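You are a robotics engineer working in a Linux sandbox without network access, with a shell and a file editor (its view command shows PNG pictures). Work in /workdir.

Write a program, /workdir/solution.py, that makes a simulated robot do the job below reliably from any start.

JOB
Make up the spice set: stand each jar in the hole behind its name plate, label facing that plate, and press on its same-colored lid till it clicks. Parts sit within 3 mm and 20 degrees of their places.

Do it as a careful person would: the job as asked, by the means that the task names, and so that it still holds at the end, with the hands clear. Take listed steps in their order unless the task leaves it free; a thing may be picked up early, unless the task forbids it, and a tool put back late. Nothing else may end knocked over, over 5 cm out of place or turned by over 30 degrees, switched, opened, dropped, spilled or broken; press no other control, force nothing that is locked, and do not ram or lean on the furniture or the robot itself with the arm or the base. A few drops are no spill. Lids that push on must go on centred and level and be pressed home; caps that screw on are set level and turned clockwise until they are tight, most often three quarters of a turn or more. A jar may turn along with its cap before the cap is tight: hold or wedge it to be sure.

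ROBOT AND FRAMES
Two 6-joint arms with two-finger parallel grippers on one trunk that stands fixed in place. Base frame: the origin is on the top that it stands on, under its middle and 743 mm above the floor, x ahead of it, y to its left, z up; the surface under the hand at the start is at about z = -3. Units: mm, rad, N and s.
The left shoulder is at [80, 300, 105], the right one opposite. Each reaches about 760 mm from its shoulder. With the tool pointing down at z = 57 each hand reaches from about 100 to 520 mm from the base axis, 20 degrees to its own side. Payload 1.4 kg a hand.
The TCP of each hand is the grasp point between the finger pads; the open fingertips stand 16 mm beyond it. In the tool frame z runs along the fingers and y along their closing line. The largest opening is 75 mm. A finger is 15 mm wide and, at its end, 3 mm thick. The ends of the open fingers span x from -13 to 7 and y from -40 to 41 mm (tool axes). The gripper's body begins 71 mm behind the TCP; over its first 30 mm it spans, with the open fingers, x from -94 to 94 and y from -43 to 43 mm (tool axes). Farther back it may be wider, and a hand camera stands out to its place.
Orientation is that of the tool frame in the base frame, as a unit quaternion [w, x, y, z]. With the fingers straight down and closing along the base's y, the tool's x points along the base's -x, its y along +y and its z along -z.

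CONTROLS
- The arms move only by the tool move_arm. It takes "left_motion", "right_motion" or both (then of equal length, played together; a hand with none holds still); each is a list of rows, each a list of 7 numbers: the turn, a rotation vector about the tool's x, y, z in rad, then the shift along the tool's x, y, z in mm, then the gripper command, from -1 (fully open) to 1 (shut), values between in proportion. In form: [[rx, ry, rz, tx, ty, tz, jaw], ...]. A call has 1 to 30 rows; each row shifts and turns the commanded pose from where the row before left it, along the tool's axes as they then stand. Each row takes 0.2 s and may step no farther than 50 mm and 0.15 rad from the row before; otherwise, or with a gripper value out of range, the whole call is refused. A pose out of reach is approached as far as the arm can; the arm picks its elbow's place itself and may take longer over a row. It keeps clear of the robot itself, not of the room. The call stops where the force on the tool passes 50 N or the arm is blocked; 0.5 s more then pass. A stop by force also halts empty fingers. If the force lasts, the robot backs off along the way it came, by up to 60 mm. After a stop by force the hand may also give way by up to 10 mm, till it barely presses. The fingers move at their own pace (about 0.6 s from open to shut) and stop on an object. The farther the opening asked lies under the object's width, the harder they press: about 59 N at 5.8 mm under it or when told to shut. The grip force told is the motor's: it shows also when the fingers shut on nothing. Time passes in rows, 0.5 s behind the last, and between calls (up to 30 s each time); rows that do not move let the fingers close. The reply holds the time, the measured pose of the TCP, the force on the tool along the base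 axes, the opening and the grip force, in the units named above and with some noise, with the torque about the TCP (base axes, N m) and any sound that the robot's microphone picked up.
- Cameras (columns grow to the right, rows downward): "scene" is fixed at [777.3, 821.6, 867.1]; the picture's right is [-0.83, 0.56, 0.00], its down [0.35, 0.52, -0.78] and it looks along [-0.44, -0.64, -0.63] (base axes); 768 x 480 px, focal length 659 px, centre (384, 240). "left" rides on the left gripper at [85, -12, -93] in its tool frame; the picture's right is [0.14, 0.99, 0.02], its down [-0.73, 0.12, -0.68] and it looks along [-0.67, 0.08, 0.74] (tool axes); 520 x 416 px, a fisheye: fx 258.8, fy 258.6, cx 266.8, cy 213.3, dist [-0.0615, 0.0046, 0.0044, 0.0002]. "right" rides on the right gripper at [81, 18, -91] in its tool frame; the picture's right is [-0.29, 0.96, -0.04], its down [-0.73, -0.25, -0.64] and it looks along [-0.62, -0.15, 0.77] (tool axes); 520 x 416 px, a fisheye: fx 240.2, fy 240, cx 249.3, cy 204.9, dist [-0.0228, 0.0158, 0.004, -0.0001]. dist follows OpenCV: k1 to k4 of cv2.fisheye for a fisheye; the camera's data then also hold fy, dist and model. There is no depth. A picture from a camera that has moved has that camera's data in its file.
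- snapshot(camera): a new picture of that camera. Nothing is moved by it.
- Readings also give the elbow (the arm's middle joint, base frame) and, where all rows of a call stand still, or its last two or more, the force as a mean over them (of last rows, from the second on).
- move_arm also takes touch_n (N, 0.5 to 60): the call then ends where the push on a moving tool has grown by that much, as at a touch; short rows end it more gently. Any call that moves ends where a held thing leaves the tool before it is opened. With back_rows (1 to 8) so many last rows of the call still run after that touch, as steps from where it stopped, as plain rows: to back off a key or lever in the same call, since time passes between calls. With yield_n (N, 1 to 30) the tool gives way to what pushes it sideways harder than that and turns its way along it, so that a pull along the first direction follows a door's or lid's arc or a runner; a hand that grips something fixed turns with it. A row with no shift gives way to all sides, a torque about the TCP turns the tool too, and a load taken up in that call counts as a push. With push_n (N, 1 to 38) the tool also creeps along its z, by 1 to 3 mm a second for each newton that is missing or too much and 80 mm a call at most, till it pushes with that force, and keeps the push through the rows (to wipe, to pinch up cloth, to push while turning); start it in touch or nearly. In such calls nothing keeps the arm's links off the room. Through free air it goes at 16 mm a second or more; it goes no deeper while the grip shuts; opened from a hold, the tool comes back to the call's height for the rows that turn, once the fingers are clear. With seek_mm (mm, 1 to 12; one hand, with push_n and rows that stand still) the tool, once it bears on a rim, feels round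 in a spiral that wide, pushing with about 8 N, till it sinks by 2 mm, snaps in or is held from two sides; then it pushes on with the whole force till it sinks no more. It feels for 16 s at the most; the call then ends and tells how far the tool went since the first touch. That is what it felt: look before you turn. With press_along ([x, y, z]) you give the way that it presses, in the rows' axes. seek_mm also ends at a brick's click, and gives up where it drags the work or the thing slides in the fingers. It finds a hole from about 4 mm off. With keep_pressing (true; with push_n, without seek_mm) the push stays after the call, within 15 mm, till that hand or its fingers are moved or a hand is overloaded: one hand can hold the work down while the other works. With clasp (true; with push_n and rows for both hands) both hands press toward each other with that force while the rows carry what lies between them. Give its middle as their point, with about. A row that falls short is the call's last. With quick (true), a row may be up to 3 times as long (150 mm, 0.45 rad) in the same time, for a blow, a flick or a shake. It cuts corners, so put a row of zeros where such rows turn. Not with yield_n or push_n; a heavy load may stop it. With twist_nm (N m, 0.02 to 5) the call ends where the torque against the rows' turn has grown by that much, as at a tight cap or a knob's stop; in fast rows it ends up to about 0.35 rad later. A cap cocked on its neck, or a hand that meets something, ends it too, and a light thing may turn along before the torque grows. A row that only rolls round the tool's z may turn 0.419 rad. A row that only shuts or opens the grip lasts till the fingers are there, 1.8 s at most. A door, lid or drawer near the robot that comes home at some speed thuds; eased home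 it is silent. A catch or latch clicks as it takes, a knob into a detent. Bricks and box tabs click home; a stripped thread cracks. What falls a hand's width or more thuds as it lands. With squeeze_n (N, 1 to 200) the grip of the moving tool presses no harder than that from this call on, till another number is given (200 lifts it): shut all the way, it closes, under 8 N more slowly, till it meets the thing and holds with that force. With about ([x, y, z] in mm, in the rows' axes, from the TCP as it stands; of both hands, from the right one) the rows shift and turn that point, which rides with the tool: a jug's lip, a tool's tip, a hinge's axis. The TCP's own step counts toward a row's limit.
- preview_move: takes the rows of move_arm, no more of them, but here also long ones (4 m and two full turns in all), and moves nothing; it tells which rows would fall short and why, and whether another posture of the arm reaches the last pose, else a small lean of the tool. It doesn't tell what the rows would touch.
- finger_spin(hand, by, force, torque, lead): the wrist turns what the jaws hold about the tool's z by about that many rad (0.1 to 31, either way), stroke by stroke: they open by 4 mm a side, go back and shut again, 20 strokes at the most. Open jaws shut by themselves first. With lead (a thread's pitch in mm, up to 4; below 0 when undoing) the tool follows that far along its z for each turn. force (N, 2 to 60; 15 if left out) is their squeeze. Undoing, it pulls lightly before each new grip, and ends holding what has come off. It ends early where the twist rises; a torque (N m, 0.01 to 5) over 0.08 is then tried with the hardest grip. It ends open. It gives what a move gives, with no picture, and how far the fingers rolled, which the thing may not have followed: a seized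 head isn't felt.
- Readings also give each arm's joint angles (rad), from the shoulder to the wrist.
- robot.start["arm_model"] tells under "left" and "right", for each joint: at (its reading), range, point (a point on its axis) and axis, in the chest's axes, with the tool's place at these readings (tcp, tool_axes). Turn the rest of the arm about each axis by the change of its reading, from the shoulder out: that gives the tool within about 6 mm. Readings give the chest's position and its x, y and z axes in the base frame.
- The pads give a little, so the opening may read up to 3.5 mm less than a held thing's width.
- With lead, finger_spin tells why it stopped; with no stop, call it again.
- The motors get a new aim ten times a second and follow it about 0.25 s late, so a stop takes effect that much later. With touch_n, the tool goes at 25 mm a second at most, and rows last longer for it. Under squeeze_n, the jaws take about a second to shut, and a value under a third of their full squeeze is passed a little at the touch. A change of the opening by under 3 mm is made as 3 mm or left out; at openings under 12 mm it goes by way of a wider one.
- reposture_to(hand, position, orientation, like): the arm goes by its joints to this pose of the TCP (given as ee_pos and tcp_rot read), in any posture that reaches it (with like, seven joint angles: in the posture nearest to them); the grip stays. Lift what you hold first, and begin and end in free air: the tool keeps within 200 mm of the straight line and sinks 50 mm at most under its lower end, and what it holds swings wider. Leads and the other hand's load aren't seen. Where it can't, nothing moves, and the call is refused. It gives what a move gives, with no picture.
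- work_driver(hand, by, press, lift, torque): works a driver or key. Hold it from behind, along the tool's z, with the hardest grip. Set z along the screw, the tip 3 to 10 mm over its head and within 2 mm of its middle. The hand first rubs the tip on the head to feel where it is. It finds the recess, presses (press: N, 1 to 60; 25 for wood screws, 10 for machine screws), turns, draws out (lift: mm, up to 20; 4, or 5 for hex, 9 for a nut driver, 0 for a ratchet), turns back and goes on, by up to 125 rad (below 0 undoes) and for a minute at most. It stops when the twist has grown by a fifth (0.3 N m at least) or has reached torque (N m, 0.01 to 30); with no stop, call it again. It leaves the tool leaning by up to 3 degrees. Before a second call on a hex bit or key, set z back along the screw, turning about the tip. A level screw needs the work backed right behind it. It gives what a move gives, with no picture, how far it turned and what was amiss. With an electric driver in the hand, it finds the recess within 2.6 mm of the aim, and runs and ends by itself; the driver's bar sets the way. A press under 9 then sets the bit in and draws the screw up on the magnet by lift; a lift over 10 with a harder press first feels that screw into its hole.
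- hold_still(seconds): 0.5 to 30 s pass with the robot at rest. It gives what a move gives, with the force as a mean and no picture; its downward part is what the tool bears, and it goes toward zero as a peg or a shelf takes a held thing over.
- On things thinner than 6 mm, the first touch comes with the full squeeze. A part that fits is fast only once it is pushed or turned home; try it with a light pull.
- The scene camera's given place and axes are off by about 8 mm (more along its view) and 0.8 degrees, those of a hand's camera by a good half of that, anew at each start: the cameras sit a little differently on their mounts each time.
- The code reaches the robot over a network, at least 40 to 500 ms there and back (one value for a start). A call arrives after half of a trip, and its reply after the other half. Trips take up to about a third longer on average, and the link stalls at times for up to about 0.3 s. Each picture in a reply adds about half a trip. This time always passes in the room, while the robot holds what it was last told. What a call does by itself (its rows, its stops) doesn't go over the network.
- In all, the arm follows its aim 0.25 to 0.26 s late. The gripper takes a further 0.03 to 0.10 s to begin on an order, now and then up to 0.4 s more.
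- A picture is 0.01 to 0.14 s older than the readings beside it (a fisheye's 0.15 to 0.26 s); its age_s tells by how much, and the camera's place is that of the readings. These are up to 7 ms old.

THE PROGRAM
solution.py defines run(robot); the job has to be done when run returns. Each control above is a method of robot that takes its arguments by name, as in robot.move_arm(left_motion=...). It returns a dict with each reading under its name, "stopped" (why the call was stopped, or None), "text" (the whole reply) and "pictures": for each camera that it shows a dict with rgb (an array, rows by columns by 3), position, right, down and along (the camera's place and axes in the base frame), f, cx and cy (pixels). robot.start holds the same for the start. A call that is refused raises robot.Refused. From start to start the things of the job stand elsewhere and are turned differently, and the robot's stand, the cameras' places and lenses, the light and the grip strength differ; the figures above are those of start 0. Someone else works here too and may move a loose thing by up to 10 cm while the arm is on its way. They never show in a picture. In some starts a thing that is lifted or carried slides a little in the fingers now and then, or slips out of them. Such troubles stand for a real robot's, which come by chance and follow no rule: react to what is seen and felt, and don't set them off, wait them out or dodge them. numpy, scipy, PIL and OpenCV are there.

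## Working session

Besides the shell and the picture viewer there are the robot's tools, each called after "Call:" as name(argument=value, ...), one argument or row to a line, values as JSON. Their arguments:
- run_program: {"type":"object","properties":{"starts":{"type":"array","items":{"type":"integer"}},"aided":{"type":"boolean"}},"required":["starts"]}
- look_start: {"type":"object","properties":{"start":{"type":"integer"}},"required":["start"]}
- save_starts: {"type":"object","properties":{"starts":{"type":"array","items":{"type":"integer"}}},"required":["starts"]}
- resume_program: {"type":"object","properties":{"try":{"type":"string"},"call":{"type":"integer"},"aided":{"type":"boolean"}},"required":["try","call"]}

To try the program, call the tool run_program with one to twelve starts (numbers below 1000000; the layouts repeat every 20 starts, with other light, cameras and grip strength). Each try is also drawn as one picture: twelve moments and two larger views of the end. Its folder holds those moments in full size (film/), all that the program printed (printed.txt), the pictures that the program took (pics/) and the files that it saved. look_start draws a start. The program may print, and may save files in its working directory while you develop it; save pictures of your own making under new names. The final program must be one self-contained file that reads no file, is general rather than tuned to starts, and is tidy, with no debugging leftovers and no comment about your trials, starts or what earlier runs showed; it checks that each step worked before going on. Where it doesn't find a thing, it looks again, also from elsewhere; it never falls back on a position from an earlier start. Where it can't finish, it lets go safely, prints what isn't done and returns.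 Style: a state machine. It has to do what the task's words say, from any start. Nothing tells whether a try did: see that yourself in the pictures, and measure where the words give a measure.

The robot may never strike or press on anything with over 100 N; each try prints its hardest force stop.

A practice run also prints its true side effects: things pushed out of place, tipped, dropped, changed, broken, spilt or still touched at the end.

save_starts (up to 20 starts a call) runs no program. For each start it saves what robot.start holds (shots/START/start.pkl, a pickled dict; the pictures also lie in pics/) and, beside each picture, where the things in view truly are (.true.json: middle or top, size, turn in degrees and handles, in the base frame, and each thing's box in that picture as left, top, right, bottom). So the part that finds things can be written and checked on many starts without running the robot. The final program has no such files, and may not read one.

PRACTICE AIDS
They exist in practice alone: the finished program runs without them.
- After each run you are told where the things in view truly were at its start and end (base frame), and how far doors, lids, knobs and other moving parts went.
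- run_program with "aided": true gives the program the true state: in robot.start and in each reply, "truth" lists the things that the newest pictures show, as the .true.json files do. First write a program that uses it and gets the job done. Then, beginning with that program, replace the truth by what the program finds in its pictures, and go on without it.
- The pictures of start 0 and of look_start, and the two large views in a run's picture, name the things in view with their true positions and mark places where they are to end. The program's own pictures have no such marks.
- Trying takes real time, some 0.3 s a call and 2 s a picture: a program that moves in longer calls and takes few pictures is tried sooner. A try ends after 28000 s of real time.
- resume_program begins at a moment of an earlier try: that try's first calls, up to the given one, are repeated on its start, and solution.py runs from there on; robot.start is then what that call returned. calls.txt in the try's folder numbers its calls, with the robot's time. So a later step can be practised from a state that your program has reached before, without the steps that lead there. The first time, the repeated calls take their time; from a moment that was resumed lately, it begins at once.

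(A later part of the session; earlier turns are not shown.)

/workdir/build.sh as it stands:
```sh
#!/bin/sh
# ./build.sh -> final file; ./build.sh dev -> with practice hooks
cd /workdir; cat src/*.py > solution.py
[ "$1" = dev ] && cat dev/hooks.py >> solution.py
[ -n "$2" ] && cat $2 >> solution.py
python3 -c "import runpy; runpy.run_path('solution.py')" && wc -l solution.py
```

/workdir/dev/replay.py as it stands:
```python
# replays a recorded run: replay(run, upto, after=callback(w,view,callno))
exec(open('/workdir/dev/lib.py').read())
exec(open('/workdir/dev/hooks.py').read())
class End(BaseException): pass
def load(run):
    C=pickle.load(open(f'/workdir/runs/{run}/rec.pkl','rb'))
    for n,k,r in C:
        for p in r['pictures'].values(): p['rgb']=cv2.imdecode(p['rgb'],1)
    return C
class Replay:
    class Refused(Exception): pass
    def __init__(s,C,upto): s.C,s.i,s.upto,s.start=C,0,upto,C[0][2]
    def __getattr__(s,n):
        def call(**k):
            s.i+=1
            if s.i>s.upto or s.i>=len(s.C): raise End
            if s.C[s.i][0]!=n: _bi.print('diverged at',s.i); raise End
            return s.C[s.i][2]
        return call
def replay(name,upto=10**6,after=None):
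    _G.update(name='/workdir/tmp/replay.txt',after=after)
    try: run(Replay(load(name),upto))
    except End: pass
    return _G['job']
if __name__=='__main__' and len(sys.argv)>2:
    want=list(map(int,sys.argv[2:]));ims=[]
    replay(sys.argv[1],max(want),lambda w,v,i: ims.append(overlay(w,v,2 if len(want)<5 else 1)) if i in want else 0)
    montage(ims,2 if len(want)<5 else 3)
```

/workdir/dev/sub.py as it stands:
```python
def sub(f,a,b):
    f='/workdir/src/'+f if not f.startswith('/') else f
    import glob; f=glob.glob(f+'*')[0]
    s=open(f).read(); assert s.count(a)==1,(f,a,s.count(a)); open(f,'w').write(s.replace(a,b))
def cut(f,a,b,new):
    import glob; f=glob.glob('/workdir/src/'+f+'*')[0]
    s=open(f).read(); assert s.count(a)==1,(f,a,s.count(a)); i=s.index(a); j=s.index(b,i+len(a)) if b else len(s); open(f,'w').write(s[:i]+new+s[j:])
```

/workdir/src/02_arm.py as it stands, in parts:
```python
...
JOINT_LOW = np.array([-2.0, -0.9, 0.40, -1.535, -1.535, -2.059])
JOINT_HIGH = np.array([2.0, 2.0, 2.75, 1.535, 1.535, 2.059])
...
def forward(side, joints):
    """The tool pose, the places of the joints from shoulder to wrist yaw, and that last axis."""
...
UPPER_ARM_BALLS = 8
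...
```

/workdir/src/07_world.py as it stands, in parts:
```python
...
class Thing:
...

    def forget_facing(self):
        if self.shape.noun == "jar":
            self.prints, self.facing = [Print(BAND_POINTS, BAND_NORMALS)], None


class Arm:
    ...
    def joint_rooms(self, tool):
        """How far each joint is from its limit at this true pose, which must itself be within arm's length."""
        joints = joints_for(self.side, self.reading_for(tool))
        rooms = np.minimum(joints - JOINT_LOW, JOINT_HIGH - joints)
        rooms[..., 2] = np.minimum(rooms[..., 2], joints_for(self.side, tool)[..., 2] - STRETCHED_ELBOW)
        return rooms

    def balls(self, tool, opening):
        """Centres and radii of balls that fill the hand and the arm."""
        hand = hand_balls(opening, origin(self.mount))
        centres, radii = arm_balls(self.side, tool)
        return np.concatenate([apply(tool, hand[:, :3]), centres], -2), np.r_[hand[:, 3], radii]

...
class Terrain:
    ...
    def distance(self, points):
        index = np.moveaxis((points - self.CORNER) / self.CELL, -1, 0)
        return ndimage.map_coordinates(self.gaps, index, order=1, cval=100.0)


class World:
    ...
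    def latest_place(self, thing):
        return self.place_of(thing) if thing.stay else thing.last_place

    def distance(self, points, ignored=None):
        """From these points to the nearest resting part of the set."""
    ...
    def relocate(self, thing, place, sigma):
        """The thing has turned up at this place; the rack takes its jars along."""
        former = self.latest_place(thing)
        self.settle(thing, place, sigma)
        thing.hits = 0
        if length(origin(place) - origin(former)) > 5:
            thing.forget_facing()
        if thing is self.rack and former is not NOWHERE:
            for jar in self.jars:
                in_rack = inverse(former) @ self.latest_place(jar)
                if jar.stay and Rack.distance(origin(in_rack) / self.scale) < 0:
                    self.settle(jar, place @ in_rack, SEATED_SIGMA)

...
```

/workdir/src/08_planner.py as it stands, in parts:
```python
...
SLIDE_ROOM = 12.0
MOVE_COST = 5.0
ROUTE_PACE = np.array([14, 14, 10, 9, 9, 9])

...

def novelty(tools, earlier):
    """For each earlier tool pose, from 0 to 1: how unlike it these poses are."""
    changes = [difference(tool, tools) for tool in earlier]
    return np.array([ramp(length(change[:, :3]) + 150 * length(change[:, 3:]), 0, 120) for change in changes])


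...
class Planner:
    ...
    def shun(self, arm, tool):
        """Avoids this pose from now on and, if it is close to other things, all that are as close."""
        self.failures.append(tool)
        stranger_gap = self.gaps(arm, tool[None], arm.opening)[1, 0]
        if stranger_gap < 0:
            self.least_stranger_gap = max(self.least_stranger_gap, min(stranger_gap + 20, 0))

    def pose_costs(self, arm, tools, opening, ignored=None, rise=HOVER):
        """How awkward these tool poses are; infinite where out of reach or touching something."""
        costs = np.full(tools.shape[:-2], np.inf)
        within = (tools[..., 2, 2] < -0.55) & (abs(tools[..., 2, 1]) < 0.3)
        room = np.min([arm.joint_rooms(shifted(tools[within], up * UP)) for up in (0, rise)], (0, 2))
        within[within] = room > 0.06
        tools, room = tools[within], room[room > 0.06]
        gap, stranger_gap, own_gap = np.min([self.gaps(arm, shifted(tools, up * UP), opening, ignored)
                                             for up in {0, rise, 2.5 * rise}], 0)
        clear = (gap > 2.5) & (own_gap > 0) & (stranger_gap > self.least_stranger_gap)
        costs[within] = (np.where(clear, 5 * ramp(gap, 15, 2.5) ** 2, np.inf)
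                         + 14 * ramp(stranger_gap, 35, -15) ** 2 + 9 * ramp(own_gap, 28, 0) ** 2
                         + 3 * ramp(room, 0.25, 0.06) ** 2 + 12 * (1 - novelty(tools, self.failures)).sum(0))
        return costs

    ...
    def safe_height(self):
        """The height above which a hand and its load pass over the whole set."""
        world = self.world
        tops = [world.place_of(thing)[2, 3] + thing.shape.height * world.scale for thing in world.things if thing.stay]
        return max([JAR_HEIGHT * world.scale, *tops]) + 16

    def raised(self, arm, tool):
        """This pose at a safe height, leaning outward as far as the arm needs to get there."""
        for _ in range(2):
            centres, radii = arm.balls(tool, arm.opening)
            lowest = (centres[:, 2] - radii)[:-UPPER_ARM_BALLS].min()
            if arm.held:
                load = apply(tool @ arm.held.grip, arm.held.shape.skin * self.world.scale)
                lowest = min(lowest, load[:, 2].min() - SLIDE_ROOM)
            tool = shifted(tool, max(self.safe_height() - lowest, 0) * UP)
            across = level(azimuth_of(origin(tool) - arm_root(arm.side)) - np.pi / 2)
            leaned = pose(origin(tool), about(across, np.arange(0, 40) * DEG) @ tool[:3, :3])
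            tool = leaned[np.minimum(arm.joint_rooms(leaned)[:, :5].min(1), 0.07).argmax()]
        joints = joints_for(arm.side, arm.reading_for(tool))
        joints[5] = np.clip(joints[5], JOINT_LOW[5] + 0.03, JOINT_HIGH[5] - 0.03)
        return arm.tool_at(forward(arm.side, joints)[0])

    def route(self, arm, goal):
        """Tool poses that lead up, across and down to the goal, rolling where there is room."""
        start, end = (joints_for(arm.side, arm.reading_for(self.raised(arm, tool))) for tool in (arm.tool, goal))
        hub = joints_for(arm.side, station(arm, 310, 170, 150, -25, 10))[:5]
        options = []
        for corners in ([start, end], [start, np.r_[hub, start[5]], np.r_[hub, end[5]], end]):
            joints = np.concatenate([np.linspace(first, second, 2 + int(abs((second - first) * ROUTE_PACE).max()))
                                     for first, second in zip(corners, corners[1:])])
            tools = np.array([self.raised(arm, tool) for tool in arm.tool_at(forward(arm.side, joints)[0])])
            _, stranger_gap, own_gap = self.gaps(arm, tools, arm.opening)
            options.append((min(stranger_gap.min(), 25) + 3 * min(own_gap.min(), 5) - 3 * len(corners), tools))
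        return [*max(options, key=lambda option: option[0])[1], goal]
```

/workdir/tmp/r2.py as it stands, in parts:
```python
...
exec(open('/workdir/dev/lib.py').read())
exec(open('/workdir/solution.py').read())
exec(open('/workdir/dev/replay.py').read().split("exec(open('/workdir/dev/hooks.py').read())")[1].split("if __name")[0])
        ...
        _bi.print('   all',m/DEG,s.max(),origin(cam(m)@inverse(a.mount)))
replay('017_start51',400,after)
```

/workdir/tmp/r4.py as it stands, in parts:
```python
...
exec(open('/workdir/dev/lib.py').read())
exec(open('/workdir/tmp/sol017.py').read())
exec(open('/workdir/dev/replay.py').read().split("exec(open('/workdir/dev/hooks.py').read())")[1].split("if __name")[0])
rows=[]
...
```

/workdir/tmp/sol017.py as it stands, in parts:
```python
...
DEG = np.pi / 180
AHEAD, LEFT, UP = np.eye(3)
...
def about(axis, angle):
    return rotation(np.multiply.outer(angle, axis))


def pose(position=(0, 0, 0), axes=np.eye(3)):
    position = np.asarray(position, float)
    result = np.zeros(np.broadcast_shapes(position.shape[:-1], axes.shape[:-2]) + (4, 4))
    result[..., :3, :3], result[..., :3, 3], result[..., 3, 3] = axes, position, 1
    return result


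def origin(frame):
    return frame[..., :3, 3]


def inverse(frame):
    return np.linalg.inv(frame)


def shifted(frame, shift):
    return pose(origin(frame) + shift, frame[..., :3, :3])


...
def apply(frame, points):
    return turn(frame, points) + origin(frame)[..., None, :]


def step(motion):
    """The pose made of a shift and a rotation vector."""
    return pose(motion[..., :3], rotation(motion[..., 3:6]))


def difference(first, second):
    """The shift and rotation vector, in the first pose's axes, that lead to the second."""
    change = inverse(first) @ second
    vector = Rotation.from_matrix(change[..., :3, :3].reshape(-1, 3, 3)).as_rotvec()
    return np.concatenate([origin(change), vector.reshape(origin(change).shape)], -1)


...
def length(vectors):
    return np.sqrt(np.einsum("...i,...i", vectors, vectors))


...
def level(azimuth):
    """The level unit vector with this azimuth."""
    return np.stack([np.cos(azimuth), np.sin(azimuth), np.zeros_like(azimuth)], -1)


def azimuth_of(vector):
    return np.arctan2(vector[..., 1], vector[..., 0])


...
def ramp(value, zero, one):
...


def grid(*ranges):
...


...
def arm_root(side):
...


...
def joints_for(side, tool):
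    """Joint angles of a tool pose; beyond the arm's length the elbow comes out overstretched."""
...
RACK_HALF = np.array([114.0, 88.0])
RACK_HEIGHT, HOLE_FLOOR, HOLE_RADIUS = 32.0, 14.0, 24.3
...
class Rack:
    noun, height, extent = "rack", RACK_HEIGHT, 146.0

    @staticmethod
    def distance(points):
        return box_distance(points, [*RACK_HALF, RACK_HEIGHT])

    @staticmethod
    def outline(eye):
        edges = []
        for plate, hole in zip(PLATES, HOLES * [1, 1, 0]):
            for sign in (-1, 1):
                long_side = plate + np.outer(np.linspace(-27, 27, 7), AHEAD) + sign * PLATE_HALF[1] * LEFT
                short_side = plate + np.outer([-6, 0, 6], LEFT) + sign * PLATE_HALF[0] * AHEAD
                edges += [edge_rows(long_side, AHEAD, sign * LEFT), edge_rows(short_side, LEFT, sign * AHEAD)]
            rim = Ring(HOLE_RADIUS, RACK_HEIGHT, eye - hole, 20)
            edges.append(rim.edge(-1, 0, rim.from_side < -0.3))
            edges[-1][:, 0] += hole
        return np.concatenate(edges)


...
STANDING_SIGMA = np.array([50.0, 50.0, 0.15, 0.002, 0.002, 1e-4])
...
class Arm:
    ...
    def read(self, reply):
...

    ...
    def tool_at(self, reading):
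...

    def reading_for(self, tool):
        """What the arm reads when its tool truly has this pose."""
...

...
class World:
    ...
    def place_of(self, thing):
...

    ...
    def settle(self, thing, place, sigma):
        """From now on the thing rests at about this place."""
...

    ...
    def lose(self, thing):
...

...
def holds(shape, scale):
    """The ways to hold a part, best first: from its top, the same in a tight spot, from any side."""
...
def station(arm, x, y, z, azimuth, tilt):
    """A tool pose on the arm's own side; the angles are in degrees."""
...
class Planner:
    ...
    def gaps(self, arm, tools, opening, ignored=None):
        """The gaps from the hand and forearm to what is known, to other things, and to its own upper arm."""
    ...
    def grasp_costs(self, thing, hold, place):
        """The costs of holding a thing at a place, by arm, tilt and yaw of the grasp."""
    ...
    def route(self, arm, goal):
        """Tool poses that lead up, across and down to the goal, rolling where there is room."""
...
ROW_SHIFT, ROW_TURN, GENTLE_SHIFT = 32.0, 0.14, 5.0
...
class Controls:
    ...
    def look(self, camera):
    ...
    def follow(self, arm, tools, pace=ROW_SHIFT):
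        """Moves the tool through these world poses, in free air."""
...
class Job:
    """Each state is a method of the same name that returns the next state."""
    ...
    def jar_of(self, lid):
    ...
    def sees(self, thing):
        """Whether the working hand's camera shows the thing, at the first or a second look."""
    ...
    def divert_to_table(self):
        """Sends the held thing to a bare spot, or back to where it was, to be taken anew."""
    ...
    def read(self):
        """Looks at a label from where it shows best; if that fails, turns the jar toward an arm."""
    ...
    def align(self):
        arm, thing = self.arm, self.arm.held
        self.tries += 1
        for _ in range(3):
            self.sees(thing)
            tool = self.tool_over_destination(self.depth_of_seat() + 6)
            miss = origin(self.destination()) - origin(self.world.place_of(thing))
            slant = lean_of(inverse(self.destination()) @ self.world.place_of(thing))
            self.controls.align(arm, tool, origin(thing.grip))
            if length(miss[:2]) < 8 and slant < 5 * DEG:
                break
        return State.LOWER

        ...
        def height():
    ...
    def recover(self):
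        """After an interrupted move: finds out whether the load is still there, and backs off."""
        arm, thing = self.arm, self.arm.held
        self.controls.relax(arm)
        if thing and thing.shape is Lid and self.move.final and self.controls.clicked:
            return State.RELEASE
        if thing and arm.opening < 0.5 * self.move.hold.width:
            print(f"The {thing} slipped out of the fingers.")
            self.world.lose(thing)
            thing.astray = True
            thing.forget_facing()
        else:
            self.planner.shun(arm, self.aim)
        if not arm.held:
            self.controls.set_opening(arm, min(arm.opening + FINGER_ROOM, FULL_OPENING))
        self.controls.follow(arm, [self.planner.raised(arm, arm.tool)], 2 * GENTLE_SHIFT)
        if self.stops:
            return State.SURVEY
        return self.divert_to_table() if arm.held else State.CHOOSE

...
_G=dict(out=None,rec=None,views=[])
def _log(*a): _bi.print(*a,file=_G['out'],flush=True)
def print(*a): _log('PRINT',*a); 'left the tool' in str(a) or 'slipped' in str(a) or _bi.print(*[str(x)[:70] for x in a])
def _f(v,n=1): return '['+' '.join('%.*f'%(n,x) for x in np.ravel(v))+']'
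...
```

```bash
cd /workdir && cat > tmp/mkw.py <<'EOF'
import sys
exec(open('/workdir/dev/lib.py').read())
exec(open('/workdir/tmp/sol017.py').read())
exec(open('/workdir/dev/replay.py').read().split("exec(open('/workdir/dev/hooks.py').read())")[1].split("if __name")[0])
for r in ('017_start51','017_start35'):
    j=replay(r,28); w=j.world; w.estimator.views=[]
    for t in w.things: t.seen_in=None
    pickle.dump(w,open(f'/workdir/tmp/world_{r}.pkl','wb'))
EOF
python3 tmp/mkw.py; cat > dev/benchroute.py <<'EOF'
exec(open('/workdir/dev/lib.py').read())
LO=np.array([-2.58,-1.2,.3,-1.536,-1.536,-2.059]); HI=np.array([2.58,2.05,3.05,1.536,1.536,2.059])
res=[];t0=time.process_time()
for r in ('017_start51','017_start35'):
    w=pickle.load(open(f'/workdir/tmp/world_{r}.pkl','rb')); P=Planner(w); rng=np.random.default_rng(0)
    w.terrain.gaps[:]=100
    keep=[w.jars[0],w.lids[0]]
    for t in w.things: w.lose(t)
    w.jars[1].shape=ClosedJar; w.settle(w.jars[1],pose([900,0,15]),STANDING_SIGMA)
    for k in range(160):
        t=keep[k%2]; rad=rng.uniform(85,190) if k%4<2 else rng.uniform(190,600); az=rng.uniform(-1.4,.7)
        pl=pose(arm_root(1)*[1,1,0]+rad*level(az)); h=holds(t.shape,w.scale)[0]
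        c=P.grasp_costs(t,h,pl)[0]
        if not np.isfinite(c).any(): continue
        idx=np.argwhere(c<c.min()+6); i,j=idx[rng.integers(len(idx))]; g=h.grasps[i,j]; a=P.arms[0]
        a.held=t; t.holder=a; t.grip=inverse(g); a.opening=h.width; a.play=np.zeros(3)
        a.reading=a.reading_for(shifted(pl@g,27*UP)); start=a.tool
        aims=a.reading_for(np.array(P.route(a,station(a,350,100,130,-30,10))))
        poses=[a.reading]
        for aim in aims:
            ch=difference(poses[-1],aim); n=int(np.ceil(max(length(ch[:3])/8,length(ch[3:])/.05))); poses+=list(poses[-1]@step(np.linspace(0,ch,n+1)))[1:]
        poses=np.array(poses); J=joints_for(1,poses); room=np.minimum(J-LO,HI-J); T=a.tool_at(poses)
        load=apply(T@t.grip,t.shape.skin*w.scale); low=load[:,:,2].min(1)
        side=np.where(load[:,:,2]<66,length((load-origin(pl))[:,:,:2])-22*w.scale,0).max()
        res.append((rad,room.min(),room.min(0).argmin(),P.gaps(a,T,a.opening)[2].min(),side,len(aims),c[i,j])); w.lose(t)
res=np.array(res); near=res[:,0]<190
for m in (near,~near):
    x=res[m]; print(len(x),'limit',(x[:,1]<-.005).sum(),np.bincount(x[x[:,1]<-.005,2].astype(int),minlength=6),'worst %.2f'%x[:,1].min(),'own<0,-10,-25',[(x[:,3]<v).sum() for v in(0,-10,-25)],'side p50,90,max',np.percentile(x[:,4],[50,90,100]),'n %.1f'%x[:,5].mean())
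print(time.process_time()-t0)
EOF
python3 dev/benchroute.py
```

```text
157 limit 35 [ 0  0  0 35  0  0] worst -0.16 own<0,-10,-25 [np.int64(2), np.int64(0), np.int64(0)] side p50,90,max [ 3.15  7.02 10.34] n 18.2
155 limit 0 [0 0 0 0 0 0] worst 0.07 own<0,-10,-25 [np.int64(0), np.int64(0), np.int64(0)] side p50,90,max [0.98 3.06 5.61] n 13.9
142.76980482899998
```

```bash
cd /workdir && python3 - <<'EOF'
exec(open('dev/sub.py').read())
cut('08','    def raised(self, arm, tool):','    def route(self, arm, goal):','''    def raised(self, arm, tool):
        """This pose at a safe height."""
        for _ in range(2):
            centres, radii = arm.balls(tool, arm.opening)
            lowest = (centres[:, 2] - radii)[:-UPPER_ARM_BALLS].min()
            if arm.held:
                load = apply(tool @ arm.held.grip, arm.held.shape.skin * self.world.scale)
                lowest = min(lowest, load[:, 2].min() - SLIDE_ROOM)
            tool = within_reach(arm, shifted(tool, max(self.safe_height() - lowest, 0) * UP))
        return tool

    def climb(self, arm, tool):
        """Poses that lead from this one up to a safe height, as straight as the arm allows."""
        top = self.raised(arm, tool)
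        return [*(within_reach(arm, shifted(tool, up * UP)) for up in np.arange(30, top[2, 3] - tool[2, 3], 30)), top]

''')
sub('08','''def novelty(tools, earlier):''','''def within_reach(arm, tool):
    """This tool pose, leaned and shifted outward and rolled back as far as the arm's joints demand."""
    if arm.joint_rooms(tool).min() > JOINT_MARGIN:
        return tool
    out = level(azimuth_of(origin(tool) - arm_root(arm.side)))
    leans, shifts = grid(np.arange(0, 40), np.arange(0, 61, 6)).reshape(-1, 2).T
    tools = pose(origin(tool) + np.outer(shifts, out), about(np.cross(out, UP), leans * DEG) @ tool[:3, :3])
    lack = np.maximum(JOINT_MARGIN - arm.joint_rooms(tools)[:, :5].min(1), 0)
    joints = joints_for(arm.side, arm.reading_for(tools[np.argmin(2000 * lack + leans + shifts)]))
    joints[5] = np.clip(joints[5], JOINT_LOW[5] + JOINT_MARGIN, JOINT_HIGH[5] - JOINT_MARGIN)
    return arm.tool_at(forward(arm.side, joints)[0])


def novelty(tools, earlier):''')
sub('08','MOVE_COST = 5.0\n','JOINT_MARGIN = 0.06\nMOVE_COST = 5.0\n')
sub('08','''        within[within] = room > 0.06
        tools, room = tools[within], room[room > 0.06]''','''        within[within] = room > JOINT_MARGIN
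        tools, room = tools[within], room[room > JOINT_MARGIN]''')
sub('08','ramp(room, 0.25, 0.06)','ramp(room, 0.25, JOINT_MARGIN)')
sub('08','''        start, end = (joints_for(arm.side, arm.reading_for(self.raised(arm, tool))) for tool in (arm.tool, goal))
''','''        ascent, descent = self.climb(arm, arm.tool), self.climb(arm, goal)[::-1]
        start, end = (joints_for(arm.side, arm.reading_for(tool)) for tool in (ascent[-1], descent[0]))
''')
sub('08','return [*max(options, key=lambda option: option[0])[1], goal]','return [*ascent[:-1], *max(options, key=lambda option: option[0])[1], *descent[1:], goal]')
sub('10','self.controls.follow(arm, [self.planner.raised(arm, arm.tool)], 2 * GENTLE_SHIFT)','self.controls.follow(arm, self.planner.climb(arm, arm.tool), 2 * GENTLE_SHIFT)')
EOF
python3 dev/benchroute.py
```

```text
157 limit 0 [0 0 0 0 0 0] worst 0.06 own<0,-10,-25 [np.int64(0), np.int64(0), np.int64(0)] side p50,90,max [0.   1.97 7.44] n 22.0
155 limit 0 [0 0 0 0 0 0] worst 0.06 own<0,-10,-25 [np.int64(0), np.int64(0), np.int64(0)] side p50,90,max [0.   1.46 3.21] n 18.2
104.814368244
```

```bash
cd /workdir && cat > tmp/r5.py <<'EOF'
import sys
RUN=sys.argv[1]
exec(open('/workdir/dev/lib.py').read())
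exec(open('/workdir/tmp/sol017.py').read())
exec(open('/workdir/dev/replay.py').read().split("exec(open('/workdir/dev/hooks.py').read())")[1].split("if __name")[0])
rows=[]
def after(w,v,i):
    j=_G['job']
    if _G['state'] in('align','release') and j.move.final:
        t=j.move.thing; ins=[x for x in w.jars if x.stay and w.place_of(x)[2,3]>8 and x.seen_in is v]
        rows.append(('|' if _G['state']=='align' else ' ')+('R' if w.rack.seen_in is v else '-')+('J' if j.jar_of(t) in ins else '-')+str(len(ins)))
replay(RUN,1000,after); _bi.print(RUN[-2:],''.join(rows))
EOF
ls runs | grep ^017 | xargs -P2 -n1 python3 tmp/r5.py | grep "|"; grep -h "MISSED\|MOVED" runs/01[2-8]*/out.txt | grep -o "MOVED rack.\{20\}\|MISSED rack.\{20\}" | head
```

```text
35 |R-0 RJ1|R-0 RJ2|R-1 RJ3|R-3 RJ4|R-2 RJ5|R-2 RJ5|RJ3 RJ3|RJ5 RJ5|RJ5 RJ5|RJ4 RJ5|RJ4 RJ6|RJ5 RJ6
37 |R-0 RJ1|R-1 RJ2|R-1 RJ3|R-2 RJ3|R-1 RJ3|R-3 RJ6|RJ4 RJ4|RJ5 RJ6|RJ3 RJ3|RJ4 RJ6|RJ5 RJ6|RJ4 RJ4
38 |R-0 RJ1|R-0 RJ2|R-2 RJ3|R-3 RJ4|R-3 RJ5|R-3 RJ5|RJ3 RJ3|RJ6 RJ6|RJ5 RJ5|RJ4 RJ4|RJ5 RJ5|RJ5 RJ6
39 |R-0 RJ1|R-1 RJ2|R-2 RJ3|R-3 RJ4|R-2 RJ5|R-3 RJ6|RJ4 RJ4|RJ3 RJ3|RJ5 RJ5|RJ5 RJ6|RJ6 RJ4|RJ3 RJ5
41 |R-0 RJ1|R-1 RJ2|R-1 RJ2|R-2 RJ3|R-3 RJ5|R-4 RJ4|RJ6 RJ6|R-5 RJ6|RJ5 RJ5|RJ5 RJ6|RJ3 RJ4|RJ5 RJ3
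42 |R-0 RJ1|R-0 RJ2|R-2 RJ3|R-2 RJ4|R-2 RJ5|R-2 RJ5|RJ6 RJ6|RJ3 RJ3|RJ5 RJ6|RJ6 RJ6|RJ4 RJ5|RJ6 RJ5
49 |R-0 RJ1|R-1 RJ2|R-2 RJ3|R-1 RJ4|R-2 RJ5|R-3 RJ4|RJ5 RJ6|RJ4 RJ3|RJ5 RJ5|RJ5 RJ6|RJ4 RJ4|RJ4 RJ6
50 |R-0 RJ1|R-1 RJ2|R-2 RJ3|R-2 RJ4|R-3 RJ5|R-2 RJ4|RJ5 RJ6|RJ3 RJ3|RJ5 RJ5|RJ5 RJ6|RJ6 RJ6|RJ5 RJ6
51 |R-0|R-0 RJ1|R-1 RJ2|R-2 RJ3|R-2 RJ4|R-2 RJ5|R-3 RJ6|--0 --0 --0|RJ3 RJ4|RJ5 RJ5|RJ5 RJ6|RJ6 RJ6|RJ3 RJ4
52 |R-0 RJ1|R-1 RJ2|R-2 RJ3|R-1 RJ3|R-3 RJ4|R-3 RJ5|RJ3 RJ3|RJ4 RJ4|RJ5 RJ6|RJ5 RJ6|RJ5 RJ6|RJ4 RJ5
53 |R-0 RJ1|R-0 RJ2|R-1 RJ3|R-2 RJ4|R-2 RJ5|R-4 RJ6|RJ3 RJ3|RJ5 RJ6|RJ6 RJ6|RJ6 RJ6|RJ4 RJ5|RJ3 RJ4
MISSED rack err[0.2 0.2 0.2] le
MOVED rack [214 -124 -0]err[0.
MOVED rack [424 -54 0]err[-75.
MOVED rack [500 -24 -0]err[0.2
MISSED rack err[-0.4 -0.1 0.0] 
MOVED rack [340 80 0]err[0.6 0
MISSED rack err[-0.2 0.1 -0.3] 
MISSED rack err[-0.0 1.2 0.3] l
MISSED rack err[32.1 1.9 2.7] l
MISSED rack err[-0.2 1.2 0.1] l
```

```bash
cd /workdir && grep -o "LOOK #[0-9]* [a-z]* .*\(MOVED\|MISSED\|LOST\) rack" runs/01[2-8]*/out.txt | sed 's/ n=.* \([A-Z]* rack\)/ \1/' | cut -c6-80 | tr '\n' ';'; python3 - <<'EOF'
exec(open('dev/sub.py').read())
sub('10','''        arm, thing = self.arm, self.arm.held
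        self.tries += 1
        for _ in range(3):
            self.sees(thing)
''','''        """Brings the load just over its place; if the rack is not seen where it was, it is sought first."""
        arm, thing, rack = self.arm, self.arm.held, self.world.rack
        self.tries += 1
        for _ in range(3):
            if not self.move.final:
                self.controls.look(arm.name)
            elif not (self.sees(rack) and rack.confirmed):
                rack.doubt()
                self.planner.shun(arm, self.aim)
                return self.divert_to_table()
''')
sub('07','''    def forget_facing(self):
''','''    def doubt(self):
        self.hits = min(self.hits, 1)

    def forget_facing(self):
''')
EOF
sed -n '/def lose/,/def prepare/p' src/07_world.py
```

```text
014_start14/out.txt:LOOK #64 left MISSED rack;014_start9/out.txt:LOOK #29 right MOVED rack;015_start22/out.txt:LOOK #154 scene MOVED rack;015_start22/out.txt:LOOK #163 right MOVED rack;016_start22/out.txt:LOOK #53 left MISSED rack;016_start23/out.txt:LOOK #112 left MOVED rack;016_start28/out.txt:LOOK #124 right MISSED rack;016_start32/out.txt:LOOK #30 right MISSED rack;016_start32/out.txt:LOOK #373 right MISSED rack;016_start32/out.txt:LOOK #376 right LOST rack;018_start32/out.txt:LOOK #30 right MISSED rack;    def lose(self, thing):
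        if thing.confirmed:
            thing.last_place = self.place_of(thing)
        if thing.holder:
            thing.holder.held = None
        thing.stay, thing.holder, thing.hits, thing.misses = None, None, 0, 0

    def prepare(self, camera, data):
```

```bash
cd /workdir && python3 - <<'EOF'
exec(open('dev/sub.py').read())
sub('07','''    def doubt(self):
        self.hits = min(self.hits, 1)

''','')
sub('07','''    def lose(self, thing):
''','''    def doubt(self, thing):
        """The thing has to be seen once more before its place is relied on."""
        thing.last_place, thing.hits = self.latest_place(thing), min(thing.hits, 1)

    def lose(self, thing):
''')
sub('10','rack.doubt()','self.world.doubt(rack)')
sub('07','if jar.stay and Rack.distance(origin(in_rack) / self.scale) < 0:','if not (jar.holder or jar.astray) and Rack.distance(origin(in_rack) / self.scale) < 0:')
sub('03','''"rack", RACK_HEIGHT, 146.0
''','''"rack", RACK_HEIGHT, 146.0
    skin = grid(*np.outer(RACK_HALF, [-1, 0, 1]), [RACK_HEIGHT, HOLE_FLOOR, 0]).reshape(-1, 3)
''')
EOF
cat > dev/shove.py <<'EOF'

# practice-only: corrupts the belief about the rack once, as if it had been moved
_carry=Job.carry
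def _shove(self):
    w=self.world; D=_G.setdefault('sh',dict(rng=np.random.default_rng(int(abs(sum(self.robot.start['left_ee_pos']))*10)),n=0))
    D.setdefault('at',D['rng'].choice([0,2,7,9]))
    if self.move.final:
        if D['n']==D['at']:
            P=w.place_of(w.rack); Q=shifted(P@pose(axes=about(UP,D['rng'].uniform(-.2,.2))),D['rng'].uniform(30,70)*level(D['rng'].uniform(0,6.3)))
            _log('SHOVE',_f(origin(Q)-origin(P)))
            for j in w.jars:
                if j.stay and w.place_of(j)[2,3]>8: w.settle(j,Q@inverse(P)@w.place_of(j),np.array([.5,.5,.5,.005,.005,1e-4]))
            w.settle(w.rack,Q,np.array([.5,.5,.15,.002,.002,.003]))
        D['n']+=1
    return _carry(self)
Job.carry=_shove
EOF
./build.sh dev dev/shove.py
```

```text
2205 solution.py
```

Call:
run_program(
  starts=[42,51,43,44,45],
  aided=true,
)

```text
start 42: the program ran to its end; ended at 752 s after 371 calls; force stops 0; side effects: none; picture: runs/019_start42/film.png
truly, at the start (base frame, mm): wooden spice rack middle [500.0, -24.0, 14.0], turned 21.0 degrees; basil jar middle [377.0, 247.0, 30.0], turned 16.0 degrees; chili jar middle [288.0, 223.0, 30.0], turned -87.0 degrees; curry jar middle [468.0, 252.0, 30.0], turned -115.0 degrees; sage jar middle [158.0, 41.0, 30.0], turned 67.0 degrees; clove jar middle [298.0, 98.0, 30.0], turned 69.0 degrees; mace jar middle [188.0, 194.0, 30.0], turned -82.0 degrees; green jar lid middle [242.0, -285.0, 13.0], turned 105.0 degrees; red jar lid middle [532.0, -333.0, 13.0], turned 123.0 degrees; yellow jar lid middle [400.0, -199.0, 13.0], turned 134.0 degrees; blue jar lid middle [387.0, -386.0, 13.0], turned 90.0 degrees; black jar lid middle [340.0, -92.0, 13.0], turned 117.0 degrees; pink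 jar lid middle [410.0, -265.0, 13.0], turned 60.0 degrees; kraft paper roll middle [472.0, 474.0, 122.0], turned 151.0 degrees; red peg light middle [258.0, 440.0, 24.0], turned 159.0 degrees; red peg light middle [274.0, 482.0, 24.0], turned 159.0 degrees
truly, at the end (base frame, mm): wooden spice rack middle [500.0, -24.0, 14.0], turned 21.0 degrees; basil jar middle [402.0, 2.0, 45.0], turned 21.0 degrees; chili jar middle [478.0, 32.0, 45.0], turned 20.0 degrees; curry jar middle [555.0, 61.0, 45.0], turned 19.0 degrees; sage jar middle [438.0, -87.0, 45.0], turned 21.0 degrees; clove jar middle [514.0, -57.0, 45.0], turned 21.0 degrees; mace jar middle [588.0, -28.0, 45.0], turned 16.0 degrees; green jar lid middle [402.0, 2.0, 87.0], turned 50.0 degrees; red jar lid middle [478.0, 32.0, 87.0], turned -131.0 degrees; yellow jar lid middle [555.0, 61.0, 87.0], turned 110.0 degrees; blue jar lid middle [438.0, -87.0, 87.0], turned 44.0 degrees; black jar lid middle [514.0, -57.0, 87.0], turned 57.0 degrees; pink jar lid middle [588.0, -28.0, 87.0], turned 9.0 degrees; red peg light middle [258.0, 440.0, 24.0], turned 159.0 degrees; red peg light middle [217.0, 456.0, 24.0], turned 159.0 degrees; red peg light middle [274.0, 482.0, 24.0], turned 159.0 degrees
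carry: the arm fell short
align: the arm fell short
align: the arm fell short
The spice set is made up.

start 51: the program ran to its end; ended at 568 s after 304 calls; force stops 0; side effects: none; picture: runs/019_start51/film.png
truly, at the start (base frame, mm): wooden spice rack middle [386.0, -27.0, 13.0], turned -108.0 degrees; basil jar middle [460.0, 225.0, 28.0], turned 3.0 degrees; chili jar middle [280.0, 371.0, 28.0], turned -123.0 degrees; curry jar middle [416.0, 321.0, 28.0], turned -78.0 degrees; sage jar middle [267.0, 200.0, 28.0], turned -102.0 degrees; clove jar middle [415.0, 157.0, 28.0], turned -70.0 degrees; mace jar middle [340.0, 188.0, 28.0], turned -91.0 degrees; green jar lid middle [170.0, -240.0, 12.0], turned 56.0 degrees; red jar lid middle [427.0, -249.0, 12.0], turned -52.0 degrees; yellow jar lid middle [334.0, -183.0, 12.0], turned 149.0 degrees; blue jar lid middle [157.0, -306.0, 12.0], turned 96.0 degrees; black jar lid middle [146.0, -6.0, 12.0], turned 57.0 degrees; pink jar lid middle [357.0, -256.0, 12.0], turned 89.0 degrees; red peg light middle [458.0, 464.0, 22.0], turned 131.0 degrees; red peg light middle [432.0, 495.0, 22.0], turned 131.0 degrees; red peg light middle [491.0, 492.0, 22.0], turned 131.0 degrees
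truly, at the end (base frame, mm): wooden spice rack middle [386.0, -27.0, 13.0], turned -108.0 degrees; basil jar middle [467.0, 32.0, 43.0], turned -116.0 degrees; chili jar middle [442.0, -45.0, 43.0], turned -108.0 degrees; curry jar middle [418.0, -122.0, 43.0], turned -108.0 degrees; sage jar middle [377.0, 59.0, 43.0], turned -108.0 degrees; clove jar middle [352.0, -16.0, 43.0], turned -107.0 degrees; mace jar middle [330.0, -93.0, 43.0], turned -108.0 degrees; green jar lid middle [467.0, 32.0, 85.0], turned 7.0 degrees; red jar lid middle [442.0, -45.0, 85.0], turned 103.0 degrees; yellow jar lid middle [418.0, -122.0, 85.0], turned 129.0 degrees; blue jar lid middle [377.0, 59.0, 85.0], turned 80.0 degrees; black jar lid middle [352.0, -16.0, 85.0], turned 59.0 degrees; pink jar lid middle [330.0, -93.0, 85.0], turned 63.0 degrees; tall mug middle [165.0, 506.0, 51.0], turned -118.0 degrees; red peg light middle [458.0, 464.0, 22.0], turned 131.0 degrees; red peg light middle [432.0, 495.0, 22.0], turned 131.0 degrees
The spice set is made up.

start 43: the program ran to its end; ended at 549 s after 298 calls; force stops 0; side effects: none; picture: runs/019_start43/film.png
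truly, at the start (base frame, mm): wooden spice rack middle [339.0, 80.0, 10.0], turned -100.0 degrees; basil jar middle [516.0, 237.0, 26.0], turned -108.0 degrees; chili jar middle [327.0, 456.0, 26.0], turned -43.0 degrees; curry jar middle [428.0, 329.0, 26.0], turned -102.0 degrees; sage jar middle [333.0, 245.0, 26.0], turned -93.0 degrees; clove jar middle [404.0, 232.0, 26.0], turned 3.0 degrees; mace jar middle [252.0, 319.0, 26.0], turned -87.0 degrees; green jar lid middle [191.0, -177.0, 9.0], turned 100.0 degrees; red jar lid middle [469.0, -242.0, 9.0], turned -154.0 degrees; yellow jar lid middle [475.0, -81.0, 9.0], turned 73.0 degrees; blue jar lid middle [281.0, -268.0, 9.0], turned 100.0 degrees; black jar lid middle [157.0, 16.0, 9.0], turned 121.0 degrees; pink jar lid middle [363.0, -196.0, 9.0], turned 69.0 degrees; stoneware mixing bowl middle [295.0, -574.0, 201.0], turned 25.0 degrees; black canister middle [524.0, -587.0, 212.0], turned 91.0 degrees; yellow peg light middle [385.0, 621.0, 21.0], turned 72.0 degrees
truly, at the end (base frame, mm): wooden spice rack middle [339.0, 80.0, 10.0], turned -100.0 degrees; basil jar middle [410.0, 148.0, 41.0], turned -100.0 degrees; chili jar middle [397.0, 70.0, 41.0], turned -101.0 degrees; curry jar middle [382.0, -8.0, 41.0], turned -97.0 degrees; sage jar middle [319.0, 164.0, 41.0], turned -100.0 degrees; clove jar middle [306.0, 86.0, 41.0], turned -97.0 degrees; mace jar middle [292.0, 9.0, 41.0], turned -100.0 degrees; green jar lid middle [410.0, 148.0, 82.0], turned 69.0 degrees; red jar lid middle [397.0, 70.0, 82.0], turned -42.0 degrees; yellow jar lid middle [382.0, -8.0, 82.0], turned 104.0 degrees; blue jar lid middle [319.0, 164.0, 82.0], turned -157.0 degrees; black jar lid middle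 [306.0, 86.0, 82.0], turned -162.0 degrees; pink jar lid middle [292.0, 9.0, 82.0], turned 77.0 degrees; stoneware mixing bowl middle [295.0, -574.0, 201.0], turned 25.0 degrees; yellow peg light middle [385.0, 621.0, 21.0], turned 72.0 degrees; black canister middle [524.0, -587.0, 212.0], turned 91.0 degrees
The spice set is made up.

start 44: the program ran to its end; ended at 725 s after 358 calls; force stops 0; side effects: none; picture: runs/019_start44/film.png
truly, at the start (base frame, mm): wooden spice rack middle [459.0, 53.0, 14.0], turned 26.0 degrees; basil jar middle [366.0, 300.0, 28.0], turned -58.0 degrees; chili jar middle [186.0, 373.0, 28.0], turned -79.0 degrees; curry jar middle [458.0, 297.0, 28.0], turned 7.0 degrees; sage jar middle [259.0, 219.0, 28.0], turned -117.0 degrees; clove jar middle [405.0, 209.0, 28.0], turned -76.0 degrees; mace jar middle [153.0, 240.0, 28.0], turned -106.0 degrees; green jar lid middle [233.0, -236.0, 13.0], turned 94.0 degrees; red jar lid middle [474.0, -278.0, 13.0], turned 100.0 degrees; yellow jar lid middle [469.0, -137.0, 13.0], turned 87.0 degrees; blue jar lid middle [239.0, -315.0, 13.0], turned 80.0 degrees; black jar lid middle [307.0, -163.0, 13.0], turned 82.0 degrees; pink jar lid middle [408.0, -224.0, 13.0], turned 107.0 degrees; kraft paper roll middle [644.0, 404.0, 123.0], turned 139.0 degrees; utensil pot middle [665.0, -342.0, 73.0], turned 120.0 degrees; yellow peg light middle [360.0, 613.0, 22.0], turned 92.0 degrees
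truly, at the end (base frame, mm): wooden spice rack middle [459.0, 53.0, 14.0], turned 26.0 degrees; basil jar middle [368.0, 69.0, 42.0], turned 24.0 degrees; chili jar middle [435.0, 101.0, 42.0], turned 24.0 degrees; curry jar middle [502.0, 133.0, 42.0], turned 24.0 degrees; sage jar middle [406.0, -7.0, 42.0], turned 26.0 degrees; clove jar middle [474.0, 24.0, 42.0], turned 26.0 degrees; mace jar middle [541.0, 56.0, 42.0], turned 27.0 degrees; green jar lid middle [368.0, 69.0, 80.0], turned -173.0 degrees; red jar lid middle [435.0, 101.0, 80.0], turned -127.0 degrees; yellow jar lid middle [502.0, 133.0, 80.0], turned 124.0 degrees; blue jar lid middle [406.0, -7.0, 80.0], turned -138.0 degrees; black jar lid middle [474.0, 24.0, 80.0], turned 144.0 degrees; pink jar lid middle [541.0, 56.0, 80.0], turned 22.0 degrees; red peg light middle [282.0, 611.0, 22.0], turned 92.0 degrees; red peg light middle [321.0, 612.0, 22.0], turned 92.0 degrees; yellow peg light middle [360.0, 613.0, 22.0], turned 92.0 degrees
The spice set is made up.

start 45: the program ran to its end; ended at 606 s after 306 calls; force stops 0; side effects: none; picture: runs/019_start45/film.png
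truly, at the start (base frame, mm): wooden spice rack middle [335.0, -121.0, 14.0], turned -83.0 degrees; basil jar middle [460.0, 79.0, 28.0], turned -91.0 degrees; chili jar middle [270.0, 261.0, 28.0], turned -126.0 degrees; curry jar middle [436.0, 230.0, 28.0], turned -41.0 degrees; sage jar middle [241.0, 87.0, 28.0], turned -52.0 degrees; clove jar middle [489.0, 21.0, 28.0], turned -58.0 degrees; mace jar middle [129.0, 59.0, 28.0], turned -76.0 degrees; green jar lid middle [229.0, -293.0, 13.0], turned 8.0 degrees; red jar lid middle [500.0, -324.0, 13.0], turned 116.0 degrees; yellow jar lid middle [539.0, -117.0, 13.0], turned 113.0 degrees; blue jar lid middle [214.0, -380.0, 13.0], turned 68.0 degrees; black jar lid middle [214.0, -203.0, 13.0], turned 109.0 degrees; pink jar lid middle [389.0, -302.0, 13.0], turned 68.0 degrees; red peg light middle [330.0, 374.0, 26.0], turned 126.0 degrees; red peg light middle [366.0, 400.0, 26.0], turned 126.0 degrees; yellow peg light middle [403.0, 427.0, 26.0], turned 126.0 degrees
truly, at the end (base frame, mm): wooden spice rack middle [335.0, -121.0, 14.0], turned -83.0 degrees; basil jar middle [378.0, -44.0, 41.0], turned -84.0 degrees; chili jar middle [387.0, -116.0, 41.0], turned -81.0 degrees; curry jar middle [394.0, -186.0, 41.0], turned -84.0 degrees; sage jar middle [297.0, -54.0, 41.0], turned -83.0 degrees; clove jar middle [305.0, -124.0, 41.0], turned -85.0 degrees; mace jar middle [314.0, -195.0, 41.0], turned -82.0 degrees; green jar lid middle [378.0, -44.0, 78.0], turned 134.0 degrees; red jar lid middle [387.0, -116.0, 78.0], turned 98.0 degrees; yellow jar lid middle [394.0, -186.0, 78.0], turned 60.0 degrees; blue jar lid middle [297.0, -54.0, 78.0], turned -13.0 degrees; black jar lid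 middle [305.0, -124.0, 78.0], turned -137.0 degrees; pink jar lid middle [314.0, -195.0, 78.0], turned -59.0 degrees; red peg light middle [330.0, 374.0, 26.0], turned 126.0 degrees; red peg light middle [305.0, 409.0, 26.0], turned 126.0 degrees; yellow peg light middle [280.0, 443.0, 26.0], turned 126.0 degrees
The spice set is made up.
```

```bash
cd /workdir; F='s/hand out of reach, approached as far as the arm can//; s/(1 is at the shoulder)//g; s/err\[[^]]*\] lean [0-9/]*//g'; for s in 42 43 44 45 51; do echo == $s; grep -v "^    #\|^  MISS\|^STATE \(cho\|app\|grip\|low\|rel\|pre\|car\|ali\)\|n=[0-9]* $" runs/019_start$s/out.txt | grep -m1 -A6 SHOVE | sed "$F" | cut -c1-170; done; grep -B7 "PRINT.*fell short" runs/019_start42/out.txt | sed "$F" | cut -c1-170
```

```text
== 42
SHOVE [15.9 60.4 0.0]
PRINT carry: the arm fell short
STATE recover #69 t156 
  LOOK #73 right n=4 OFF rack ; HELD pink jar seen d[0.6 -0.0 0.7][-0.1 0.8 0.0] 
PRINT align: the arm fell short
STATE recover #74 t168 
  LOOK #78 right n=4 MOVED rack [500 -25 -0]; HELD pink jar seen d[0.0 0.1 0.6][-0.3 1.2 0.3] 
== 43
SHOVE [-42.3 -8.4 0.0]
  LOOK #39 left n=5 MOVED rack [339 79 0]; HELD yellow jar seen d[1.2 -0.5 -0.8][0.3 -0.5 -0.0] 
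  LOOK #41 left n=5 HELD yellow jar seen d[-0.1 0.2 -0.1][-0.3 -0.2 0.1] 
  PLAN yellow jar right from [290 -107 0] lean 0>0 tilt 10>10 az 10 to [382 -9 15] az 92 final cost 5.1 cpu 0.2
  LOOK #62 right n=4 HELD yellow jar seen d[-0.2 0.4 -0.2][-0.7 -0.1 0.1] 
  PLAN red jar left from [326 455 0] lean 0>0 tilt 10>10 az 80 to [396 69 15] az 22 final cost 5.1 cpu 0.2
  LOOK #81 left n=5 HELD red jar seen d[0.6 -0.2 -0.5][-0.2 -0.4 0.0] 
== 44
SHOVE [-4.9 52.0 0.0]
  LOOK #104 left n=0 OFF rack ; HELD yellow jar seen d[-0.1 -0.3 -0.4][0.2 -0.4 -0.1] ; MISSED pink jar ; MISSED black jar 
  LOOK #105 left n=0 OFF rack ; HELD yellow jar seen d[0.0 -0.0 -0.1][0.0 -0.0 -0.0] ; MISSED pink jar ; MISSED black jar 
  LOOK #107 left n=0 OFF rack ; HELD yellow jar seen d[-0.1 0.1 0.1][-0.5 -0.1 0.1] ; LOST pink jar ; OFF black jar 
  LOOK #113 left n=1 OFF rack ; LOST black jar 
STATE search #113 t230 rack
  LOOK #116 left n=2 LOST rack 
== 45
SHOVE [-31.9 32.4 0.0]
  LOOK #78 left n=9 MOVED rack [336 -121 -0]; HELD red jar seen d[0.8 -0.4 -0.6][-1.0 -0.9 0.4] ; MOVED yellow jar [394 -186 13]; MOVED pink jar [312 -194 13]
  LOOK #80 left n=7 HELD red jar seen d[0.2 -0.3 0.0][0.5 0.3 -0.3] 
  PLAN red jar right from [352 58 0] lean 0>0 tilt 17>17 az 30 to [386 -116 13] az 72 final cost 5.5 cpu 0.2
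  LOOK #98 right n=6 HELD red jar seen d[-0.6 0.4 -0.6][0.3 -0.7 -0.1] 
  PLAN black jar left from [489 21 -0] lean 0>0 tilt 17>17 az -30 to [304 -125 13] az -57 final cost 5.6 cpu 0.2
  LOOK #117 left n=8 HELD black jar seen d[0.2 -0.3 -0.8][-0.4 -1.1 0.1] 
== 51
SHOVE [-47.7 -21.8 0.0]
  LOOK #86 left n=5 MOVED rack [386 -27 -0]; HELD green jar seen d[2.6 0.0 0.8][-0.1 -2.3 0.0] ; MOVED red jar [442 -46 15]; MOVED yellow jar [418 -122 14]
  LOOK #88 left n=2 HELD green jar seen d[0.0 -0.1 0.0][-0.2 -0.6 0.0] 
  PLAN green jar left from [246 76 0] lean 0>0 tilt 17>17 az 30 to [466 32 15] az -81 final cost 5.6 cpu 0.2
  LOOK #97 left n=7 OFF red jar 
  LOOK #104 left n=3 HELD green jar seen d[0.8 -0.5 -1.3][0.3 -0.7 -0.1] ; OFF red jar 
  PLAN pink jar left from [340 188 0] lean 0>0 tilt 17>17 az 0 to [329 -93 15] az -16 final cost 5.3 cpu 0.2
    #65 r 3 rows t146 [395.1 117.4 56.6] F [0 -1 1] w 65.0 
    #66 r 3 rows t148 [395.4 117.5 57.1] F [0 0 0] w 65.0 
    #67 r 2 rows t149 [395.4 118.0 57.4] F [-0 0 -0] w 46.8 
    #68 r 6 rows t151 [393.9 115.9 80.2] F [-1 0 -1] w 46.8 
SHOVE [15.9 60.4 0.0]
STATE carry #68 t151 
    #69 r 26 rows t156 [593.9 27.0 115.4] F [-0 0 -0] w 46.8  right : row 19 (row 19: the arm is stretched; short by 9.0 mm and 0.035 rad)
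PRINT carry: the arm fell short
--
    #70 r 3 rows t158 [594.6 25.7 116.9] F [1 0 -2] w 46.8 
    #71 r 7 rows t160 [593.4 23.9 152.5] F [1 0 -1] w 46.8 
STATE carry #71 t160 
    #72 r 20 rows t165 [482.3 -138.9 84.3] F [1 1 2] w 46.8 
STATE align #72 t165 
  LOOK #73 right n=4 OFF rack ; HELD pink jar seen d[0.6 -0.0 0.7][-0.1 0.8 0.0] 
    #74 r 5 rows t168 [481.4 -138.7 83.1] F [-1 2 8] w 46.8 
PRINT align: the arm fell short
--
    #75 r 4 rows t170 [484.3 -136.5 85.2] F [1 2 -1] w 46.8 
    #76 r 11 rows t172 [485.2 -136.0 149.7] F [-2 -2 -2] w 46.8 
STATE carry #76 t172 
    #77 r 14 rows t176 [479.4 -145.6 86.5] F [-1 0 -2] w 46.8 
STATE align #77 t176 
  LOOK #78 right n=4 MOVED rack [500 -25 -0]; HELD pink jar seen d[0.0 0.1 0.6][-0.3 1.2 0.3] 
    #79 r 5 rows t179 [492.9 -142.4 85.5] F [0 -0 5] w 46.8 
PRINT align: the arm fell short
```

```bash
cd /workdir && ls runs/019_start51; cat > tmp/yaw.py <<'EOF'
import pickle,glob,numpy as np
E=[]
for f in sorted(glob.glob('runs/01[4789]*/rec.pkl')):
    C=pickle.load(open(f,'rb')); H={}
    for i,(n,k,r) in enumerate(C):
        if r['pictures']:
            for t in r.get('truth') or []: H.setdefault(t['name'],[]).append((i,t['yaw'],t['centre'][2]))
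    ry=H['wooden spice rack'][-1][1]; rz=H['wooden spice rack'][-1][2]
    for n,h in H.items():
        if n.endswith(' jar') and n.split()[0] in 'basil chili curry sage clove mace'.split():
            e=[(i,int((y-ry+180)%360-180)) for i,y,z in h if z>rz+22]
            if not e: continue
            E.append(abs(e[-1][1]))
            if max(abs(e[-1][1]),0)>=6: print(f[5:-8],n,[x for k,x in enumerate(e) if k==0 or x[1]!=e[k-1][1]])
print(len(E),np.bincount(E))
EOF
python3 tmp/yaw.py
```

```text
calls.txt
film
film.png
out.txt
pics
printed.txt
rec.pkl
solution.py
014_start12 chili jar [(130, -7), (140, -10), (226, -9)]
014_start19 chili jar [(160, -5), (167, -6)]Traceback (most recent call last):
  File "/workdir/tmp/yaw.py", line 7, in <module>
    for t in r.get('truth') or []: H.setdefault(t['name'],[]).append((i,t['yaw'],t['centre'][2]))
                                                                        ~^^^^^^^
KeyError: 'yaw'
```

```bash
cd /workdir && sed -i "s/(i,t\['yaw'\],t\['centre'\]\[2\])/(i,t.get('yaw',0),t.get('centre',[0,0,0])[2])/" tmp/yaw.py && python3 tmp/yaw.py | cut -c1-200
```

```text
014_start12 chili jar [(130, -7), (140, -10), (226, -9)]
014_start19 chili jar [(160, -5), (167, -6)]
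018_start30 mace jar [(41, -2), (48, -1), (215, -7), (231, -6), (241, -9)]
019_start51 basil jar [(86, -4), (88, 102), (104, -8)]
209 [78 84 23 13  3  4  1  0  1  2]
```

```bash
cd /workdir && ./build.sh && awk 'length>120{print FILENAME":"FNR": "length}' solution.py; python3 -m pyflakes solution.py 2>&1 | head; python3 - <<'EOF'
import ast,re,collections
s=open('/workdir/solution.py').read(); t=ast.parse(s)
cnt=collections.Counter(re.findall(r'[A-Za-z_]\w*',s))
for n in ast.walk(t):
    if isinstance(n,(ast.FunctionDef,ast.ClassDef)) and cnt[n.name]<2: print('unused def',n.name)
    if isinstance(n,ast.Name) and isinstance(n.ctx,ast.Store) and cnt[n.id]<2: print('unused name',n.id)
    if isinstance(n,ast.Attribute) and isinstance(n.ctx,ast.Store) and cnt[n.attr]<2: print('unused attr',n.attr)
    if isinstance(n,ast.FunctionDef):
        loads={x.id for x in ast.walk(n) if isinstance(x,ast.Name) and isinstance(x.ctx,ast.Load)}
        st={x.id for x in ast.walk(n) if isinstance(x,ast.Name) and isinstance(x.ctx,ast.Store)}|{a.arg for a in n.args.args}
        u=[x for x in st-loads if not x.startswith('_') and x!='self']
        if u: print(n.name,'unused',u)
import builtins,symtable
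g={x.get_name() for x in symtable.symtable(s,'s','exec').get_symbols() if x.is_assigned() or x.is_imported() or x.is_namespace()}|set(dir(builtins))
def walk(tb):
    for x in tb.get_symbols():
        if x.is_global() and x.get_name() not in g: print('undefined',x.get_name(),tb.get_name())
    for c in tb.get_children(): walk(c)
walk(symtable.symtable(s,'s','exec'))
EOF
grep -n -i "truth\|open(\|pickle\|debug\|trial\|TODO" solution.py; grep -n "print(" solution.py; python3 - <<'EOF'
import re
s=open('/workdir/solution.py').read(); print(len(re.findall(r'\n\n\n\n',s)), repr(s[-60:]))
EOF
```

```text
2131 solution.py
python3.13: No module named pyflakes
unused def __str__
unused def survey
unused def choose
unused def approach
unused def release
unused def recover
unused def inspect
unused def let_go
696:        trials = point + np.vstack([np.zeros(len(point)), 1e-4 * np.eye(len(point))])
697:        poses = self.placing(trials[:, :count], trials[:, count:count + 6]) @ step(trials[:, count + 6:])
1236:            trials = poses[:, None] @ step(nudges)
1237:            poses = trials[np.arange(count), scores(trials).argmax(1)]
1773:                print(f"{state.name.lower()}: {trouble}")
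1775:        print("\n".join(self.shortcomings()) or "The spice set is made up.")
2095:            print(f"The {thing} slipped out of the fingers.")
0 '   return State.DONE\n\n\ndef run(robot):\n    Job(robot).run()\n'
```

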